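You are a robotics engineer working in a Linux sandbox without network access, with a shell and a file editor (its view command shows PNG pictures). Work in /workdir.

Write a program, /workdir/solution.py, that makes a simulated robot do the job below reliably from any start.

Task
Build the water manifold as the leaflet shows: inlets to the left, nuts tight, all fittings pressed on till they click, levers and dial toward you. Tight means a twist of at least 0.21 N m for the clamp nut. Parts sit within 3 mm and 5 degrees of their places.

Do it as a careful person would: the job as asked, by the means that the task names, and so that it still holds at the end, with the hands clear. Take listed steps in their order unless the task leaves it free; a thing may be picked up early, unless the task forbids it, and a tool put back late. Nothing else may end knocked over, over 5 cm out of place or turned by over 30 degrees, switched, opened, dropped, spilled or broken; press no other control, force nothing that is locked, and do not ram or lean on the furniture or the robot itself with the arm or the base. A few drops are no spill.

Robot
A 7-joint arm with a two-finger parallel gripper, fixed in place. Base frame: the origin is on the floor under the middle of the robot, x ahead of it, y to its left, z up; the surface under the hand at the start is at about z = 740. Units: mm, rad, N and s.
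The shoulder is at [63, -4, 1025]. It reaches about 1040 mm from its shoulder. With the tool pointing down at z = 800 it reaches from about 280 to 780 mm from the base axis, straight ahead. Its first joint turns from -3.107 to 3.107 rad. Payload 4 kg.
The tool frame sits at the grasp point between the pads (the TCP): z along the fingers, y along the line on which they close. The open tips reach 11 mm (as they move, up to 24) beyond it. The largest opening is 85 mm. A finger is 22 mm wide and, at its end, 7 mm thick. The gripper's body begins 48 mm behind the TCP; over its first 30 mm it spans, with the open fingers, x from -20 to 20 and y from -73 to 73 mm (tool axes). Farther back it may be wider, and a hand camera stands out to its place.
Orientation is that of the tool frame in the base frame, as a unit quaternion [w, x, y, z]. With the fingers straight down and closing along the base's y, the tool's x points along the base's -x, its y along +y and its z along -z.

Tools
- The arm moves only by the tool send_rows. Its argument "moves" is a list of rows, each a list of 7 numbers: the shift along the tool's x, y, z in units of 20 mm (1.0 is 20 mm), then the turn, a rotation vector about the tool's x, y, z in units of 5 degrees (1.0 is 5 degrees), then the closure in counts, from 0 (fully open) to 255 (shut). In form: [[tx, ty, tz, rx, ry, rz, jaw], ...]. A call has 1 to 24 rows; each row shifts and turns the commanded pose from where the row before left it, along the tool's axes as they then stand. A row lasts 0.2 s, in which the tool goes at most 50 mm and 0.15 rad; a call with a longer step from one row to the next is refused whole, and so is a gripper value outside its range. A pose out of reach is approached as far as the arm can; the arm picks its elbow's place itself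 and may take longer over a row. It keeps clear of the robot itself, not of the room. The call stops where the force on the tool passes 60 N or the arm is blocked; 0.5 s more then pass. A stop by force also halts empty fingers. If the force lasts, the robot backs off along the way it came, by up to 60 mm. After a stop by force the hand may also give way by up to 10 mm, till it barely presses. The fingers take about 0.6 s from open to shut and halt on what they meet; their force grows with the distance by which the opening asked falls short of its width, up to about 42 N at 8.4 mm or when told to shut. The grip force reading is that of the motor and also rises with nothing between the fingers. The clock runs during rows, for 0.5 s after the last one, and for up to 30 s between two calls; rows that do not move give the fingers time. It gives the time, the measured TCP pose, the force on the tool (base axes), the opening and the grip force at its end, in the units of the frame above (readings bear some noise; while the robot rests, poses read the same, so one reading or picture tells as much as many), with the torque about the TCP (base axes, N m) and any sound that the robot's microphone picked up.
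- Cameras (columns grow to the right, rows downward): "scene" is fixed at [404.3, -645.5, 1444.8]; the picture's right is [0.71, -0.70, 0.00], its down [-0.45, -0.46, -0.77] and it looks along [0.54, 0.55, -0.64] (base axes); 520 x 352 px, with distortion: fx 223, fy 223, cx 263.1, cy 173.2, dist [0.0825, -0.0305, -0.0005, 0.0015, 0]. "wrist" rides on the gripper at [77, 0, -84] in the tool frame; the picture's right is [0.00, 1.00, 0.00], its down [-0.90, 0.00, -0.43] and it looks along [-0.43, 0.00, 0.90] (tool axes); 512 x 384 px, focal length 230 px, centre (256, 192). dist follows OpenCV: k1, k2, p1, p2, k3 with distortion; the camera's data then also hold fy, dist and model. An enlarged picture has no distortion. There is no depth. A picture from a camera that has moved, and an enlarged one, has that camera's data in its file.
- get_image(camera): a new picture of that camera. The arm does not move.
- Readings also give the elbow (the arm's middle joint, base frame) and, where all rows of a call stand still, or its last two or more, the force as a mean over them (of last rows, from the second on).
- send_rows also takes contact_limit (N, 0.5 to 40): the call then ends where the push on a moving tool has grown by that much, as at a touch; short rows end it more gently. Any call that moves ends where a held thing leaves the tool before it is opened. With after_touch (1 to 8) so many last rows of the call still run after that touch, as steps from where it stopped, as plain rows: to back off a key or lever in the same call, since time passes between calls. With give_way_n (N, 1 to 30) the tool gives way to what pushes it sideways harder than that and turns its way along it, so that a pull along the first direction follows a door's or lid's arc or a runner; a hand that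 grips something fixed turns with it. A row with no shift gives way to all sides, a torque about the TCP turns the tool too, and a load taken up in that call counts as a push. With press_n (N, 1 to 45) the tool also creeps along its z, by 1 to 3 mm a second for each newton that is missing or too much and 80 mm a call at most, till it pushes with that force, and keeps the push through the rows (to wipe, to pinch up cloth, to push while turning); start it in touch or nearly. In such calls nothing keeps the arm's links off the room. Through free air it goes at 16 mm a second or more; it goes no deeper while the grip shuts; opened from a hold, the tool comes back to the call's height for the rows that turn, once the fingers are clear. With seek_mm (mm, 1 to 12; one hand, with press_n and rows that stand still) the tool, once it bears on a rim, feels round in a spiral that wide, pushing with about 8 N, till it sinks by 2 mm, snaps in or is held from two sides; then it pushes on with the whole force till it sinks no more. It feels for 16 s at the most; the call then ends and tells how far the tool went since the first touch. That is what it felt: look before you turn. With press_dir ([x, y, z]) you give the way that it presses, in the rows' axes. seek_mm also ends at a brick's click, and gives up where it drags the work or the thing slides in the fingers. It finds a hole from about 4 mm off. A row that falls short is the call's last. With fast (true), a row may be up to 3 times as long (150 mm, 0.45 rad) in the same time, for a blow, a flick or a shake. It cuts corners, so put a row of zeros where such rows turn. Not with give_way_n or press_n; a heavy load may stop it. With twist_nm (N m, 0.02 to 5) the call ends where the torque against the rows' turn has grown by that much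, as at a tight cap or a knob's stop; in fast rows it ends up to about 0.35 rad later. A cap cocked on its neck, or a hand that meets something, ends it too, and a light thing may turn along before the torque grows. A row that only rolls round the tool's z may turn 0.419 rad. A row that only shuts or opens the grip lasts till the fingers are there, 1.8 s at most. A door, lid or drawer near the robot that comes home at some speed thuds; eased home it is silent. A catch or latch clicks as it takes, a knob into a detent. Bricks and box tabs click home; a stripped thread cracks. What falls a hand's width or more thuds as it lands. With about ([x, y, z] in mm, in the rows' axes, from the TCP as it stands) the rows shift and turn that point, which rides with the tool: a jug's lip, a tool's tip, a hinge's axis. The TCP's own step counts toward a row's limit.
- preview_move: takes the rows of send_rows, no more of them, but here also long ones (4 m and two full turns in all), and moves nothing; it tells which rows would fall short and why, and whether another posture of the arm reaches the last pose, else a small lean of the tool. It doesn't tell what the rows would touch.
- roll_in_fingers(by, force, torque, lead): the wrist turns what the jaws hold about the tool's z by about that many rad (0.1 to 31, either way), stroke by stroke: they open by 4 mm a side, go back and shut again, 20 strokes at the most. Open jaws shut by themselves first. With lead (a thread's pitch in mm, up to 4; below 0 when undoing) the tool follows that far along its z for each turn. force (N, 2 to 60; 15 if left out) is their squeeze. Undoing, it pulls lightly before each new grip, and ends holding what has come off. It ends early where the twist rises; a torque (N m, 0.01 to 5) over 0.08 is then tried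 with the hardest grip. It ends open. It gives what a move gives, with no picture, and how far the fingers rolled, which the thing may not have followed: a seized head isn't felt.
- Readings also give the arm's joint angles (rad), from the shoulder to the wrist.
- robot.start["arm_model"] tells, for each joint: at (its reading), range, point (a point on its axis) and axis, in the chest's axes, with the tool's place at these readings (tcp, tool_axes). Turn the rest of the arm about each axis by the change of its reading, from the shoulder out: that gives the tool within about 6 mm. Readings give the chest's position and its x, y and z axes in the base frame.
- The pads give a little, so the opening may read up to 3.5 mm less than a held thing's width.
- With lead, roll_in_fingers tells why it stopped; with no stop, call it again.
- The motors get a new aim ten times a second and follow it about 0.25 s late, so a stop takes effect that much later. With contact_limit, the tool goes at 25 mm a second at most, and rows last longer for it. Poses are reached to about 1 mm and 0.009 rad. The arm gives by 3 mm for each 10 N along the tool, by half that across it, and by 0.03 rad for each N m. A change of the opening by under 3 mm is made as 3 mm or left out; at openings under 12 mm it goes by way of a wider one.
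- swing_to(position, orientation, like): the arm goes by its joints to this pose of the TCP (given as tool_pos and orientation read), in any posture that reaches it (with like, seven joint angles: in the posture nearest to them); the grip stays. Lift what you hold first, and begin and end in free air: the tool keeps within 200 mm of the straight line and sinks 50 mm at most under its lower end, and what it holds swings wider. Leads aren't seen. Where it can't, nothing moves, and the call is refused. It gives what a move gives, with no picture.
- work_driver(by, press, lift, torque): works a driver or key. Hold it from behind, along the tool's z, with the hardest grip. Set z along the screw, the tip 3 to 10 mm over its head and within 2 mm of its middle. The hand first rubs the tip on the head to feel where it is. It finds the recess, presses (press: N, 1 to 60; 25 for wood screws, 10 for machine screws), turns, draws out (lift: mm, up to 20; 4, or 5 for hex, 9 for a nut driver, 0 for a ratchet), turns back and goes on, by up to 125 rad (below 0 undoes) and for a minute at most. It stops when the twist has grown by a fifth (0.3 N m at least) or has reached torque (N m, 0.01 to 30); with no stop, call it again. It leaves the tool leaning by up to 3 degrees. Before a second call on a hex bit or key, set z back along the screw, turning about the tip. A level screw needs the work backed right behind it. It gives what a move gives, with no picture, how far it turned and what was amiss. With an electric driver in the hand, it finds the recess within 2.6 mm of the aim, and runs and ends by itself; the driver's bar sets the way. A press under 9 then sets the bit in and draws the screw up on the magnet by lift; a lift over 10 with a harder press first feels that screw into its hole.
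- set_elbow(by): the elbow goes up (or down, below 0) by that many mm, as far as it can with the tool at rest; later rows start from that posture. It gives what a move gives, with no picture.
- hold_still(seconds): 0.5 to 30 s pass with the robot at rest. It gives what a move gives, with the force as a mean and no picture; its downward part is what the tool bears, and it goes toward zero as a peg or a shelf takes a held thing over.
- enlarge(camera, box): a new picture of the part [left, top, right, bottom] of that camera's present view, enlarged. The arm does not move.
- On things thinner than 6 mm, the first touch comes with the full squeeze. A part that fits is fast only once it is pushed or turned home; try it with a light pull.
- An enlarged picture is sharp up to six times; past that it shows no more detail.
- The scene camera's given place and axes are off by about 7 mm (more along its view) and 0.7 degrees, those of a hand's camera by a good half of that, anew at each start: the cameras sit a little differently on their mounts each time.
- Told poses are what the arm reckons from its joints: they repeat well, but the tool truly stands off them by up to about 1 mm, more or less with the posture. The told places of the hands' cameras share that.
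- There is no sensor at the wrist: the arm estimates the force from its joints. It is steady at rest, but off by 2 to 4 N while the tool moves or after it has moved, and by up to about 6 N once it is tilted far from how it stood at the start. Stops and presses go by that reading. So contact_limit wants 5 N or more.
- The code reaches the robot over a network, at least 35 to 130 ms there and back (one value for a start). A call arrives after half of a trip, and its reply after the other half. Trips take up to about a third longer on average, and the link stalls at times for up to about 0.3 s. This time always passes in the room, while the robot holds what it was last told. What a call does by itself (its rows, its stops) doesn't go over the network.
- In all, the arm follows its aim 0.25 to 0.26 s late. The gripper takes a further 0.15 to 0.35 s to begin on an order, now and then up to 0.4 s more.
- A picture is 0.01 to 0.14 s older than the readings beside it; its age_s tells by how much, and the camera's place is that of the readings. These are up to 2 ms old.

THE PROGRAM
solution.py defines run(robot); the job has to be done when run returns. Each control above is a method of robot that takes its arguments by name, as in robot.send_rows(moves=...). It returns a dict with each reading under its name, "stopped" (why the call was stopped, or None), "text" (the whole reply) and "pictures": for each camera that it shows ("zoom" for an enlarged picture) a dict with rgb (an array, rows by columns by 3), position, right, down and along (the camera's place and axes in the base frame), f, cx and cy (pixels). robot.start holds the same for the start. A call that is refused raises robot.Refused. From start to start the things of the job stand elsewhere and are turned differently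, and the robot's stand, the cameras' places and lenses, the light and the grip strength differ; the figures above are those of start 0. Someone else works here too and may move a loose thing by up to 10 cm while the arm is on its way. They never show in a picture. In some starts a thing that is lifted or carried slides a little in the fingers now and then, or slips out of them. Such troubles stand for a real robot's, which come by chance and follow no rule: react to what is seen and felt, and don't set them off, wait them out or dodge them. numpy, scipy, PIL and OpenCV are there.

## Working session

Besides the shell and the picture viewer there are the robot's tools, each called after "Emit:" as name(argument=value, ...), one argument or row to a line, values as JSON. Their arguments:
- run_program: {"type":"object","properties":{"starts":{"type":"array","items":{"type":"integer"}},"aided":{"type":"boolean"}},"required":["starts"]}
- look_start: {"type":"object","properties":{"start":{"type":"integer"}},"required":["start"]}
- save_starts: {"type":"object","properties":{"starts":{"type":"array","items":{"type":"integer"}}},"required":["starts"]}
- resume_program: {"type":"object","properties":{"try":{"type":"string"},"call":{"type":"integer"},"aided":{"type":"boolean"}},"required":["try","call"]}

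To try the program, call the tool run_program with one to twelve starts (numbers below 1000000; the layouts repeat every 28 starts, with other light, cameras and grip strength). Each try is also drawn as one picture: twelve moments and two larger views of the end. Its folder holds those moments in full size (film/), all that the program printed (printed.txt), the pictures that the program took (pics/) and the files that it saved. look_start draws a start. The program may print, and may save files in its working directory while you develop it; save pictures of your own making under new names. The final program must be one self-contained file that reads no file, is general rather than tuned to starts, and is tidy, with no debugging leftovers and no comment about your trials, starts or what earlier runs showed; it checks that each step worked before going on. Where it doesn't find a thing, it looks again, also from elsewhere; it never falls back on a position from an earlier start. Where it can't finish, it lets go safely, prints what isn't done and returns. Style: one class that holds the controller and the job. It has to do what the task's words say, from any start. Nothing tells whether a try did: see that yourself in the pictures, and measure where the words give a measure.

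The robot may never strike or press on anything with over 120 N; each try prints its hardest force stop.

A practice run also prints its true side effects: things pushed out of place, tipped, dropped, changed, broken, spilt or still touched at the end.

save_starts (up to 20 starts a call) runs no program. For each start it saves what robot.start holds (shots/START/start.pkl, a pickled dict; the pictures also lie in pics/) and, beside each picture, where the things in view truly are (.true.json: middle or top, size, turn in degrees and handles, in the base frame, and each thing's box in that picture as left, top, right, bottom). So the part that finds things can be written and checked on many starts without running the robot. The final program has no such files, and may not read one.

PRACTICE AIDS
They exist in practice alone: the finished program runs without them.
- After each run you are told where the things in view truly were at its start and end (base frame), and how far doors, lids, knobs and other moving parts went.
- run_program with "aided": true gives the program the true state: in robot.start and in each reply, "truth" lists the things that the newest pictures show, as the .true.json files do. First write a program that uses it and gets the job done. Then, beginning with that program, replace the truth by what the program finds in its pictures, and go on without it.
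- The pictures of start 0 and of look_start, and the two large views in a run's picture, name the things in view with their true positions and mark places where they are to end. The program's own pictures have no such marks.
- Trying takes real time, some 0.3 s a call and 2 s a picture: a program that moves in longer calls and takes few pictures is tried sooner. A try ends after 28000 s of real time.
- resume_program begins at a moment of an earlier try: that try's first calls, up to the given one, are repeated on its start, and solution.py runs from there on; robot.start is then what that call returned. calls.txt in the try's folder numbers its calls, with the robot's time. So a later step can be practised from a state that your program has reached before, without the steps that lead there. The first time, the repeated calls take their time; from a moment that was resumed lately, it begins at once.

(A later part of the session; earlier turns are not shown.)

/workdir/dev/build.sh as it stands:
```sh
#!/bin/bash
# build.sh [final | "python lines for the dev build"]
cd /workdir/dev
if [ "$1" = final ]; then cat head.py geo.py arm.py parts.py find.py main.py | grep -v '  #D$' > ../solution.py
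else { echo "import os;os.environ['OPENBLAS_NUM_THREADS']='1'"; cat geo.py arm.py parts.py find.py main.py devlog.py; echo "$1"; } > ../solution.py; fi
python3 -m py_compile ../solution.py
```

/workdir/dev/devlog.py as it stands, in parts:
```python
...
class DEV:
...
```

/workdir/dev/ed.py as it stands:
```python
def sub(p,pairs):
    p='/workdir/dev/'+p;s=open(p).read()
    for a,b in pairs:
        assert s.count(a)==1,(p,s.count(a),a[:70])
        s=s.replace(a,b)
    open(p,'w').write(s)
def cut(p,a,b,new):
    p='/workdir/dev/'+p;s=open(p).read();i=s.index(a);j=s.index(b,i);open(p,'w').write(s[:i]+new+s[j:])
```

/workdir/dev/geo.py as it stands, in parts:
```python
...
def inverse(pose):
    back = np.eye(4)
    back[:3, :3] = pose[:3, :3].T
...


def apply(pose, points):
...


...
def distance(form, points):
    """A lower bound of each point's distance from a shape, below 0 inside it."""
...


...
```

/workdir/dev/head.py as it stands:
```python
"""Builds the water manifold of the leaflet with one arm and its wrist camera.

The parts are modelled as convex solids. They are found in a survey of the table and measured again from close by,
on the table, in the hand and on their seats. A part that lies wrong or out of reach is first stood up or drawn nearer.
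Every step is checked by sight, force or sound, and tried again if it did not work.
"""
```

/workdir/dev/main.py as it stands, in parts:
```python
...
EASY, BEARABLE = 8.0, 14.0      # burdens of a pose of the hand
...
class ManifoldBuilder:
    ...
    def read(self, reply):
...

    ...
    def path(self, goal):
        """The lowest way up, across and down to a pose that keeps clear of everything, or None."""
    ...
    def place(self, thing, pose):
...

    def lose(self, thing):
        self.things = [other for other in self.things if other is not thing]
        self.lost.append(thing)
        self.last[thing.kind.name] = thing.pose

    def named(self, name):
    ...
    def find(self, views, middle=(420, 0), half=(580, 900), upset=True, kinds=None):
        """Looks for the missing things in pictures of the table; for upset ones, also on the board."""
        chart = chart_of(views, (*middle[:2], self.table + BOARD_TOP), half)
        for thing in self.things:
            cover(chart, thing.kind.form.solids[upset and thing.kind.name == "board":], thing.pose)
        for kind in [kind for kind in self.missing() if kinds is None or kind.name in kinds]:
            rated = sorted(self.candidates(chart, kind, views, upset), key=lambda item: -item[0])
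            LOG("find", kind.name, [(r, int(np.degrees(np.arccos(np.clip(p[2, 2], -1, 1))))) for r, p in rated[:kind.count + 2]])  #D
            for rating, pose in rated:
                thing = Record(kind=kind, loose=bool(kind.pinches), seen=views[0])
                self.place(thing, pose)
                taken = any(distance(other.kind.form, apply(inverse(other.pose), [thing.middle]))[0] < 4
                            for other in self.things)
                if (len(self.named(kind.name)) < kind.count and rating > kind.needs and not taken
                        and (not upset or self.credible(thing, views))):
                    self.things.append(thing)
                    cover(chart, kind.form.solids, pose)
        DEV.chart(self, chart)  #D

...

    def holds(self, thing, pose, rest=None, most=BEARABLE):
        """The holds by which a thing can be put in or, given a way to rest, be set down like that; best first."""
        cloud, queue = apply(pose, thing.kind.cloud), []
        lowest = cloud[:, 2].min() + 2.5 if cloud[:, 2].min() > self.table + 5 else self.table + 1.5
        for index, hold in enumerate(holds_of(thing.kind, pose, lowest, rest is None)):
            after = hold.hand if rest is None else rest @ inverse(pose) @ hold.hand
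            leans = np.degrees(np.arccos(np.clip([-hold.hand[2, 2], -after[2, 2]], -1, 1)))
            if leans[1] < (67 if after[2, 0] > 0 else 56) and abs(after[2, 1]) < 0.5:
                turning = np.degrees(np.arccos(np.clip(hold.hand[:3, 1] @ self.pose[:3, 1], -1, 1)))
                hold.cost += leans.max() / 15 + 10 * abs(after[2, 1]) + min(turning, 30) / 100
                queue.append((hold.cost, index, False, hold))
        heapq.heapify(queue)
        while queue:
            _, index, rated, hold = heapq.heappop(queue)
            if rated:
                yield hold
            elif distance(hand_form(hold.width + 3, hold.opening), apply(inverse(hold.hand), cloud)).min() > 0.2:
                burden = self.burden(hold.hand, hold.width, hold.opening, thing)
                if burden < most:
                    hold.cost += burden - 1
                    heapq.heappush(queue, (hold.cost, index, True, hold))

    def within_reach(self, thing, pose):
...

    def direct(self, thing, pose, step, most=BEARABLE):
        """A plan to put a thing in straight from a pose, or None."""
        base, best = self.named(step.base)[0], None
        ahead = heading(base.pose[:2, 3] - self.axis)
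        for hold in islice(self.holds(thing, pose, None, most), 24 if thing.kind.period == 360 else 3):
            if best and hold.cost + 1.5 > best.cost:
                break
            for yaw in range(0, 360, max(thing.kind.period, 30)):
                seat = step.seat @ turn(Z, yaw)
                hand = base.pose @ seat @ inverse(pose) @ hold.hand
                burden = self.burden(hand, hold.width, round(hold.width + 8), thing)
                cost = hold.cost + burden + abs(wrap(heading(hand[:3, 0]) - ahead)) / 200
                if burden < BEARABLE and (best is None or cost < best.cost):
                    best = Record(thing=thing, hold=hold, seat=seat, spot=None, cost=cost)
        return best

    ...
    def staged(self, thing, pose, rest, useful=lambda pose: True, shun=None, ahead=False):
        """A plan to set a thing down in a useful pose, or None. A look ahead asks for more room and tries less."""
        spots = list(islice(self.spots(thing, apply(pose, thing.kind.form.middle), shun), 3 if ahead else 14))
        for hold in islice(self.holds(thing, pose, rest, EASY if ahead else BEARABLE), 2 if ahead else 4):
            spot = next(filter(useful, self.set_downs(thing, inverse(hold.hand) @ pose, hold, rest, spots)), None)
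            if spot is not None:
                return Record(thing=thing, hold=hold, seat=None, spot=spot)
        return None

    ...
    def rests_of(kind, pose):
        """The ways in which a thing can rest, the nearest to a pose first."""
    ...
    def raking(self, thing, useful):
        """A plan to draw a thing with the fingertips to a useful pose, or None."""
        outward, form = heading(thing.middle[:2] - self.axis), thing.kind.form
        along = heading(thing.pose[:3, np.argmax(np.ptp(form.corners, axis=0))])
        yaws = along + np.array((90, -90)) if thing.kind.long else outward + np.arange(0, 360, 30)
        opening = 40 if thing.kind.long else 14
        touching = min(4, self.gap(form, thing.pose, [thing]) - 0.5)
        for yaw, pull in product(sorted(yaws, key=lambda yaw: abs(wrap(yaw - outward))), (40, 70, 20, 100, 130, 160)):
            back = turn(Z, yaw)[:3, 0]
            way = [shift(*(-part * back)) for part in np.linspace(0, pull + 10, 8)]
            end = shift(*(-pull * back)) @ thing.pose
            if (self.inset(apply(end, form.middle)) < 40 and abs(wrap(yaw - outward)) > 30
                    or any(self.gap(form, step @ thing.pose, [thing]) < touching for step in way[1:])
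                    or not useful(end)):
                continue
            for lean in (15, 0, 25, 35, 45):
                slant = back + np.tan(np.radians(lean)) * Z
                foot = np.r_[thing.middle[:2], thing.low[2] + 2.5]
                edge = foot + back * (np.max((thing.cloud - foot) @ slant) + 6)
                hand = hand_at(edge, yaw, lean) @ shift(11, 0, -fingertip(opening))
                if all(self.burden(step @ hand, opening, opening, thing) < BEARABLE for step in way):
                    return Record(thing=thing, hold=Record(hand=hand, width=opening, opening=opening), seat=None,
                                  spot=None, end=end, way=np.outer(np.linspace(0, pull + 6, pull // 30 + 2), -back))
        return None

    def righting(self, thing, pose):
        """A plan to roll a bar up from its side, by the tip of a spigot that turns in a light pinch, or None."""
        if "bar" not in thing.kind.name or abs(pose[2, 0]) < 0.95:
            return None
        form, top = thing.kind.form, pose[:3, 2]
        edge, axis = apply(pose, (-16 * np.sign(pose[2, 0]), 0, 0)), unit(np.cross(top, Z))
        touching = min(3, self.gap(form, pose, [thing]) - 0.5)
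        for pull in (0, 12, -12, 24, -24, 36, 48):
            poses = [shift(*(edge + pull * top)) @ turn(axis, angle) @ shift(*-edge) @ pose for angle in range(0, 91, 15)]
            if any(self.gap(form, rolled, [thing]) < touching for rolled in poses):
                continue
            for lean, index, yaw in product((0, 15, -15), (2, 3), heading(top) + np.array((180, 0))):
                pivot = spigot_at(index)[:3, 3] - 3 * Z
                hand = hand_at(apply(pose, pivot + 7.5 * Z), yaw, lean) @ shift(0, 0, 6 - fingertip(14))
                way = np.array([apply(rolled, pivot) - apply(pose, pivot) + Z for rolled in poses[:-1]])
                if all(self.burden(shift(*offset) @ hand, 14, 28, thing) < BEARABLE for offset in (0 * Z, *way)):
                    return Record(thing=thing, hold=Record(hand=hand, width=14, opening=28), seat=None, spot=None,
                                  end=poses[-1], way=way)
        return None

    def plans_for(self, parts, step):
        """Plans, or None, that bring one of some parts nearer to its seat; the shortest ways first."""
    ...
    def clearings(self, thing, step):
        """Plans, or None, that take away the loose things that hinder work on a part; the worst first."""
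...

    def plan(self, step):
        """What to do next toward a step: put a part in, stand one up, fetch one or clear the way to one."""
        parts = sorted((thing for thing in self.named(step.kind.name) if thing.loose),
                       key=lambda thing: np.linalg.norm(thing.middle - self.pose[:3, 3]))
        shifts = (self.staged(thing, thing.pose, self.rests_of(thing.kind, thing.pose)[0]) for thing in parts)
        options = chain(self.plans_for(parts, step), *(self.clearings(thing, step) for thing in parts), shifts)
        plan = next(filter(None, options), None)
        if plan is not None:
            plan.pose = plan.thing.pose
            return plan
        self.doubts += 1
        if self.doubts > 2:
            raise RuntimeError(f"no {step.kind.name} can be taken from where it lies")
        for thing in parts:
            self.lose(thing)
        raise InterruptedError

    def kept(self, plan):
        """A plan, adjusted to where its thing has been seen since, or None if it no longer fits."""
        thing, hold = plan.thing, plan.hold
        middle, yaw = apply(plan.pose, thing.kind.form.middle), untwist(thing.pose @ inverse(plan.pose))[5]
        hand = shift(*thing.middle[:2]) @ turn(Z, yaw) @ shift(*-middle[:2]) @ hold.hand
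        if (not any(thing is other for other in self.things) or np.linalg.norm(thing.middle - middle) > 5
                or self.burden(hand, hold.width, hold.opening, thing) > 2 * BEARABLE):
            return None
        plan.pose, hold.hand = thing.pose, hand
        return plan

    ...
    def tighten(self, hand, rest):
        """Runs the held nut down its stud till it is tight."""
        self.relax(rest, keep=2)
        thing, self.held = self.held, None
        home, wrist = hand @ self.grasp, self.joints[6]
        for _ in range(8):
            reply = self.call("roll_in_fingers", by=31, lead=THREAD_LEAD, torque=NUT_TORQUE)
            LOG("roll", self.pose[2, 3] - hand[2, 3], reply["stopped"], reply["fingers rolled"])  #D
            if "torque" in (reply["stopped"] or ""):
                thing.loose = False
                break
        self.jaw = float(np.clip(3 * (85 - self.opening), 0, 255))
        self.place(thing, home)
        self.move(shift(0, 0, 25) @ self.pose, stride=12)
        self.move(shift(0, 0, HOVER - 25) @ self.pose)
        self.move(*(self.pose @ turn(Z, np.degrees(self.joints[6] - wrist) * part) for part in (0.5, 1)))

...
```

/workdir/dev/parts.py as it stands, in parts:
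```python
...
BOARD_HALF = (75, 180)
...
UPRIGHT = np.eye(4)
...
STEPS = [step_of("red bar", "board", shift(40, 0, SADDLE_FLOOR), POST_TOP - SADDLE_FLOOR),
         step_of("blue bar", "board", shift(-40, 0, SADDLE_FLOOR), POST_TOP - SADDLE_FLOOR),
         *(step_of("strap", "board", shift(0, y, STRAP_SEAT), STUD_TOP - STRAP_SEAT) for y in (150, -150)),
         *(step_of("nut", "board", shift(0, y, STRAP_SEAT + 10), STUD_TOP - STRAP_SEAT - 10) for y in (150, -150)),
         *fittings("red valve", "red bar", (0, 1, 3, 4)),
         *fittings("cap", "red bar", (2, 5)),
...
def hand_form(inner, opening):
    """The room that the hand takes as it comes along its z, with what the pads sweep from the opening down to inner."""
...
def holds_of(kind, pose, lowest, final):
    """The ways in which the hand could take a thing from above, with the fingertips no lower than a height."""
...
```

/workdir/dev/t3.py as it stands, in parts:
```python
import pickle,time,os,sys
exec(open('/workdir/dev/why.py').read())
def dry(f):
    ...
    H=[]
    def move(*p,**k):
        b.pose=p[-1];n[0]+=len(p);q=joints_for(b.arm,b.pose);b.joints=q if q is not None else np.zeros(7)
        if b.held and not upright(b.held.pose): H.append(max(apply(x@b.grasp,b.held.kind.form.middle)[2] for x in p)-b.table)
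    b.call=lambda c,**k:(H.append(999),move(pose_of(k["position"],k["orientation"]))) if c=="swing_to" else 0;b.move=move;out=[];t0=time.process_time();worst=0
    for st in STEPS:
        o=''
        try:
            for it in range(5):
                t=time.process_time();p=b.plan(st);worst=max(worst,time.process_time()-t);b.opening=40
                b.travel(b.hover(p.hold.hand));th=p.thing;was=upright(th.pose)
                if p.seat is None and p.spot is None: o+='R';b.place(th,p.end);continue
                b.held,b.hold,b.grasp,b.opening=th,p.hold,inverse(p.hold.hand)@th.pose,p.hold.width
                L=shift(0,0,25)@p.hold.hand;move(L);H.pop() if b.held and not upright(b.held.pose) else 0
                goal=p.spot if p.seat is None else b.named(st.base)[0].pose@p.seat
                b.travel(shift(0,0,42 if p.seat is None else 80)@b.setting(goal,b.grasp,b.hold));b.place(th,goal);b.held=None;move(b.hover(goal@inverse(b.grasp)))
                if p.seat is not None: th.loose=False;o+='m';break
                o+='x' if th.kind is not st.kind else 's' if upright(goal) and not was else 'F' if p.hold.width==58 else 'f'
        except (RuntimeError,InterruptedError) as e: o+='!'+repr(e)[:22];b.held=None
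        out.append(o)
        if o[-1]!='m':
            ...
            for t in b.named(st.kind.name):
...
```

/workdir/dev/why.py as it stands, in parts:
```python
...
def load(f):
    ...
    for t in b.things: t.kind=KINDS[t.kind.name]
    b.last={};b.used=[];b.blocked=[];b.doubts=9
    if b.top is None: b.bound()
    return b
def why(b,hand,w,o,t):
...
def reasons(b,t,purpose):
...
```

View /tmp/a.png

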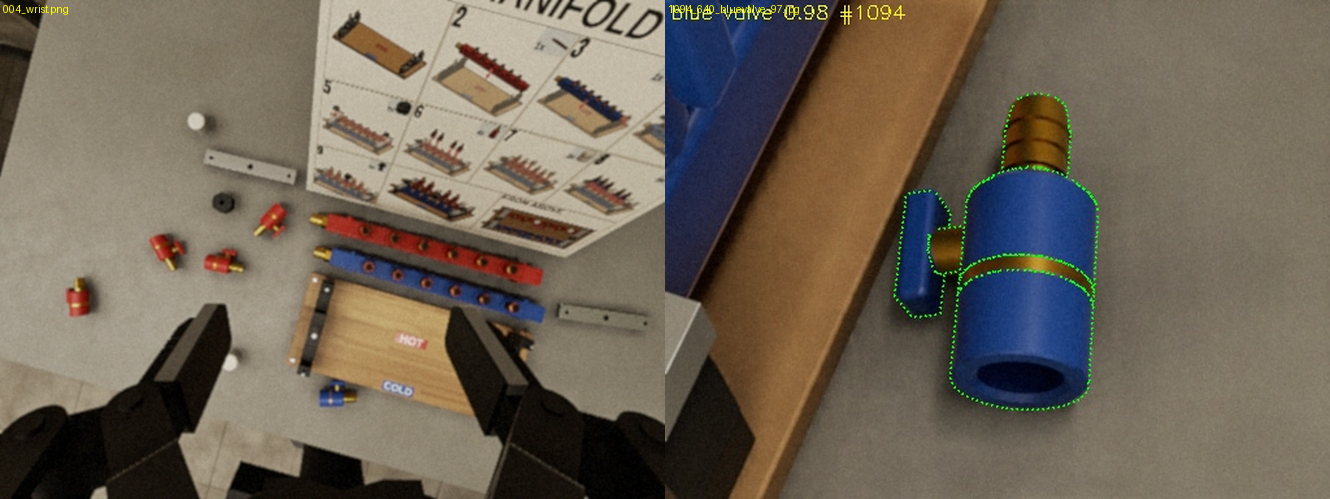

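```bash
cd /workdir; python3 - <<'EOF'
import sys;sys.path.insert(0,'dev')
from ed import *
sub('main.py',[
('''    def holds(self, thing, pose, rest=None, most=BEARABLE):
        """The holds by which a thing can be put in or, given a way to rest, be set down like that; best first."""
''','''    def bearable(self):
        """The greatest burden to take on; more where no plan was found before."""
        return BEARABLE * (1 + self.doubts / 2)

    def holds(self, thing, pose, rest=None, most=None):
        """The holds by which a thing can be put in or, given a way to rest, be set down like that; best first."""
'''),
('''                if burden < most:
''','''                if burden < (most or self.bearable()):
'''),
('def direct(self, thing, pose, step, most=BEARABLE)','def direct(self, thing, pose, step, most=None)'),
('if burden < BEARABLE and (best','if burden < self.bearable() and (best'),
('EASY if ahead else BEARABLE','EASY if ahead else None'),
('opening, opening, thing) < BEARABLE for','opening, opening, thing) < self.bearable() for'),
('14, 28, thing) < BEARABLE for','14, 28, thing) < self.bearable() for'),
('''    def plan(self, step):
''','''    def hemmed(self, thing, pose):
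        """Tells whether a thing would be hard to get at beside the finished manifold."""
        everything, board = self.things, self.named("board")[0]
        if np.any(np.abs(apply(inverse(board.pose), pose[:3, 3])[:2]) > np.add(BOARD_HALF, 110)):
            return False
        self.things = everything + [self.thing_at(step.kind, self.named(step.base)[0].pose @ step.seat)
                                    for step in STEPS if step.base != "board"]
        reached = self.within_reach(thing, pose)
        self.things = everything
        return not reached

    def precautions(self, step):
        """Plans, or None, that take loose parts away from the board before the fittings on it are in the way."""
        for thing in self.things if step.base != "board" and len(self.used) < 6 else ():
            if thing.loose and self.hemmed(thing, thing.pose):
                for rest in (UPRIGHT, *self.rests_of(thing.kind, thing.pose)[:2]):
                    yield self.staged(thing, thing.pose, rest, lambda pose: not self.hemmed(thing, pose))

    def plan(self, step):
'''),
('''        options = chain(self.plans_for(parts, step), *(self.clearings(thing, step) for thing in parts), shifts)
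''','''        clearings = (self.clearings(thing, step) for thing in parts)
        options = chain(self.precautions(step), self.plans_for(parts, step), *clearings, shifts)
'''),
('''    def lose(self, thing):
''','''    def thing_at(self, kind, pose):
        thing = Record(kind=kind, loose=bool(kind.pinches), seen=None)
        self.place(thing, pose)
        return thing

    def lose(self, thing):
'''),
('''                thing = Record(kind=kind, loose=bool(kind.pinches), seen=views[0])
                self.place(thing, pose)
''','''                thing = self.thing_at(kind, pose)
                thing.seen = views[0]
'''),
('''> 2 * BEARABLE):''','''> 2 * self.bearable()):'''),
])
for f in ('dev/why.py','dev/t3.py'):
    s=open(f).read().replace('b.doubts=9','b.doubts=0;b.last={}');open(f,'w').write(s)
s=open('dev/t3.py').read().replace("        o=''\n","        o='';b.used=[];b.doubts=0\n").replace("goal=p.spot if","b.used+=[p.spot[:3,3]] if p.seat is None else [];goal=p.spot if").replace("range(5):","range(8):");open('dev/t3.py','w').write(s)
EOF
dev/build.sh; cat > /tmp/d1.py <<'EOF'
exec(open('/workdir/dev/why.py').read())
for n in (1084,1094):
  for d in (0,1,2):
    b=load('/tmp/plans/55_%d.pkl'%n);b.doubts=d;t0=time.time()
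    try: p=b.plan(STEPS[16]);DEV.plan(b,p);print(n,d,open('/tmp/log.txt').read().splitlines()[-1],time.time()-t0)
    except Exception as e: print(n,d,repr(e),time.time()-t0)
EOF
timeout 300 python3 /tmp/d1.py; ls runs/*/state0.pkl | wc -l; L=""; for l in $(seq 0 27); do f=$(ls runs/0{27,28,29,32}_start{$l,$((l+28)),$((l+56))}/state0.pkl runs/02[4-6]_start$l/state0.pkl 2>/dev/null | tail -1); L="$L /workdir/$f"; done; echo $L > /tmp/layouts.txt; cat /tmp/layouts.txt | tr ' ' '\n' | cut -d/ -f4 | tr '\n' ' '
```

```text
1084 0 InterruptedError() 13.049797058105469
1084 1 InterruptedError() 12.732727766036987
1084 2 RuntimeError('no blue valve can be taken from where it lies') 12.886742115020752
1094 0 InterruptedError() 12.76175832748413
1094 1 InterruptedError() 13.341933965682983
1094 2 RuntimeError('no blue valve can be taken from where it lies') 12.793790102005005
69
029_start56 029_start57 029_start58 029_start59 032_start60 032_start61 032_start62 032_start63 032_start64 032_start65 032_start66 032_start67 032_start68 032_start69 032_start70 032_start71 027_start16 027_start17 027_start18 024_start19 029_start48 029_start49 029_start50 029_start51 029_start52 029_start53 029_start54 029_start55 
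```

```bash
cd /workdir; cat > /tmp/d2.py <<'EOF'
exec(open('/workdir/dev/why.py').read())
np.set_printoptions(precision=1,suppress=True,linewidth=200)
b=load('/tmp/plans/55_1094.pkl');b.doubts=2
t=[t for t in b.named('blue valve') if t.loose][0];B=b.named('board')[0].pose
print(apply(inverse(B),t.middle),(inverse(B)@t.pose)[:3,2],reasons(b,t,'fetch'))
C=collections.defaultdict(collections.Counter)
for h in holds_of(t.kind,t.pose,b.table+1.5,False):
    if distance(hand_form(h.width+3,h.opening),apply(inverse(h.hand),t.cloud)).min()<=.2: r='self'
    else: r=why(b,h.hand,h.width,h.opening,t)
    C[(h.width,h.centre[2])][r]+=1
for k,v in C.items(): print(k,dict(v))
EOF
timeout 300 python3 /tmp/d2.py; (timeout 560 python3 dev/t3.py $(cut -d' ' -f1-14 /tmp/layouts.txt) > /tmp/o1.txt 2>&1 &); timeout 540 python3 dev/t3.py $(cut -d' ' -f15-28 /tmp/layouts.txt | tr ' ' '\n' | tac); cat /tmp/o1.txt
```

```text
[-97.2  88.2  10.4] [ 0.3 -1.  -0. ] {'self': 44, 'gap:board': 59, 'gap:blue valve': 32, 'gap:strap': 9, 'ik': 56, 'gap:red valve': 4, 'gap:red bar': 4}
(13, 50) {'self': 22, 'gap:board': 16, 'gap:blue valve': 2}
(13, 52.5) {'gap:board': 18, 'self': 10}
(25, 4) {'gap:blue valve': 26, 'gap:board': 21, 'self': 12, 'gap:strap': 9}
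(58, 29) {'gap:blue valve': 4, 'ik': 56, 'gap:red valve': 4, 'gap:red bar': 4, 'gap:board': 4}
029_start55 m m m m m m xsm sm Fsm Fsm m fm sm sm sm Fsm Fsm fsm cpu 17 worst 2.1 rows 1698 [ 53.  85. 182. 243.]
029_start54 m m m m m fm sm fsm Fsm Fsm m m sm sm fsm Fsm Fsm fsm cpu 19 worst 2.5 rows 1592 [ 53.  78. 139. 182.]
029_start53 m m m m m fm sm fsm Fsm Fsm m fm sm sm sm Fsm Fsm fsm cpu 56 worst 4.3 rows 1563 [ 53.  76. 119. 183.]
029_start52 m m fm Rfm m fm fsm Fsm Fsm Fsm m m sm sm fsm Fsm Fsm fsm cpu 83 worst 4.1 rows 1792 [ 53.  84. 155. 183.]
029_start51 m m m fm m fm sm sm sm fsm m m sm sm Fsm Fsm Fsm fsm cpu 25 worst 1.7 rows 1579 [ 53.  79. 129. 212.]
029_start50 m m fm xRfm m m sm sm sm sm m m sm sm sm sm Fsm sm cpu 15 worst 0.7 rows 1575 [ 69.  98. 169. 184.]
029_start49 m m m fm fm fm sm sm fsm Fsm m fm sm sm sm sm sm sm cpu 14 worst 0.8 rows 1633 [71. 79. 97. 98.]
029_start48 m m m fm m m sm Fsm Fsm Fsm m m sm sm sm sm sm sm cpu 26 worst 2.2 rows 1535 [ 71.  81. 183. 188.]
024_start19 m m m Rfm m m sm sm Fsm Fsm m m sm sm sm Fsm Fsm fsm cpu 25 worst 1.7 rows 1596 [ 53.  80.  98. 104.]
027_start18 m m m fm m fm fxsm sm sm Fsm m m m sm sm fsm Fsm fsm cpu 23 worst 3.0 rows 1618 [ 53.  80. 167. 243.]
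027_start17 m m m m m m sm Fsm fsm Fsm m m sm sm sm sm Fsm fsm cpu 21 worst 1.3 rows 1558 [ 53.  75. 167. 243.]
027_start16 m m m m m fm sm sm fsm Fsm m m sm sm sm fsm Fsm sm cpu 57 worst 5.4 rows 1598 [ 71.  79. 132. 182.]
032_start71 m m m Rfm m fm Fsm Fsm Fsm fsm m fm sm sm Fsm Fsm Fsm sm cpu 22 worst 2.1 rows 1837 [ 53.  80. 137. 183.]
032_start70 m m m Rfm m m sm sm Fsm Fsm m m sm Fsm Fsm Fsm Fsm sm cpu 42 worst 3.0 rows 1608 [ 53.  92. 214. 353.]
029_start56 m m m m m m xsm sm sm sm m m sm sm sm Fsm !InterruptedError() cpu 40 worst 4.3 rows 1188 [ 71.  81. 130. 183.]
029_start57 m m fm xxRfm m fm sm sm sm sm m m sm sm Fsm Fsm Fsm fsm cpu 18 worst 0.9 rows 1676 [ 53.  77. 169. 182.]
029_start58 m m m Rfm m m sm sm Fsm Fsm m m sm sm sm Fsm Fsm sm cpu 55 worst 3.6 rows 1676 [ 61.  74. 103. 188.]
029_start59 m m m m m m xsm fsm Fsm fsm m m m sm sm sm fsm sm cpu 47 worst 3.8 rows 1425 [ 71.  78.  97. 136.]
032_start60 m m m Rm m m sm Fsm fsm Fsm m fm sm sm sm fsm Fsm fsm cpu 30 worst 1.6 rows 1652 [ 55.  83. 102. 182.]
032_start61 m m m m m m Fsm sm Fsm Fsm m m sm sm fsm Fsm Fsm sm cpu 37 worst 2.8 rows 1646 [ 53.  76. 174. 214.]
032_start62 m m m Rfm m fm sm fsm Fsm Fsm m fm sm Fsm Fsm Fsm fsm sm cpu 27 worst 2.4 rows 1701 [ 53.  78. 130. 136.]
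032_start63 m m m m m m fsm sm Fsm Fsm m m sm sm fsm Fsm Fsm sm cpu 33 worst 2.4 rows 1659 [ 53.  77. 132. 185.]
032_start64 m m m m m m sm sm Fsm Fsm m m sm sm sm Fsm Fsm fsm cpu 24 worst 1.7 rows 1501 [ 53.  76. 122. 182.]
032_start65 m m m fm m fm xsm sm sm fsm m m sm sm Fsm Fsm fsm sm cpu 27 worst 3.9 rows 1681 [ 69.  76. 128. 133.]
032_start66 m m m m m m sm fsm Fsm Fsm m fm sm sm fsm Fsm Fsm fsm cpu 44 worst 2.7 rows 1534 [ 53.  78. 101. 133.]
032_start67 m m m m m m sm sm sm Fsm m fm fsm fsm Fsm Fsm Fsm sm cpu 12 worst 1.1 rows 1589 [ 70.  81. 176. 243.]
032_start68 m m m Rfm m m sm sm fsm fsm m m sm sm Fsm Fsm Fsm fsm cpu 12 worst 0.6 rows 1648 [ 53.  79. 100. 137.]
032_start69 m m m fm m fm sm sm sm fsm m fm sm sm sm sm Fsm sm cpu 17 worst 1.1 rows 1626 [ 71.  78.  98. 246.]
```

```bash
cd /workdir; ls; ls dev; wc -l dev/*.py; cat dev/build.sh; ls /tmp/*.pkl /tmp/layouts.txt
```

```text
__pycache__
dev
pics
runs
shots
solution.py
start0
summ.py
acc.py
arm.py
base.py
build.sh
d1.py
d2.py
d3.py
devlog.py
dims.py
e1.py
e2.py
e3.py
e4.py
e5.py
ed.py
exp.py
final_034.py
find.py
find_old.py
geo.py
head.py
lay.py
main.py
mont.py
parts.py
replay.py
rp2.py
rp3.py
sum.sh
t1.py
t2.py
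t3.py
tri.py
why.py
    11 dev/acc.py
    67 dev/arm.py
    78 dev/base.py
    25 dev/d1.py
    63 dev/d2.py
    15 dev/d3.py
    66 dev/devlog.py
    42 dev/dims.py
    15 dev/e1.py
    33 dev/e2.py
     9 dev/e3.py
    20 dev/e4.py
    25 dev/e5.py
     8 dev/ed.py
    43 dev/exp.py
  1781 dev/final_034.py
   171 dev/find.py
   117 dev/find_old.py
   257 dev/geo.py
     6 dev/head.py
    30 dev/lay.py
  1166 dev/main.py
    13 dev/mont.py
   223 dev/parts.py
    27 dev/replay.py
    21 dev/rp2.py
    29 dev/rp3.py
    35 dev/t1.py
     9 dev/t2.py
    35 dev/t3.py
    32 dev/tri.py
    39 dev/why.py
  4511 total
#!/bin/bash
# build.sh [final | "python lines for the dev build"]
cd /workdir/dev
if [ "$1" = final ]; then cat head.py geo.py arm.py parts.py find.py main.py | grep -v '  #D$' > ../solution.py
else { echo "import os;os.environ['OPENBLAS_NUM_THREADS']='1'"; cat geo.py arm.py parts.py find.py main.py devlog.py; echo "$1"; } > ../solution.py; fi
python3 -m py_compile ../solution.py
/tmp/P.pkl
/tmp/fail_025_start1.pkl
/tmp/fail_025_start3.pkl
/tmp/fail_025_start5.pkl
/tmp/fail_028_start21.pkl
/tmp/fail_028_start22.pkl
/tmp/fail_029_start56.pkl
/tmp/fail_t11.pkl
/tmp/fail_t19.pkl
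/tmp/fail_t5.pkl
/tmp/layouts.txt
/tmp/rec.pkl
```

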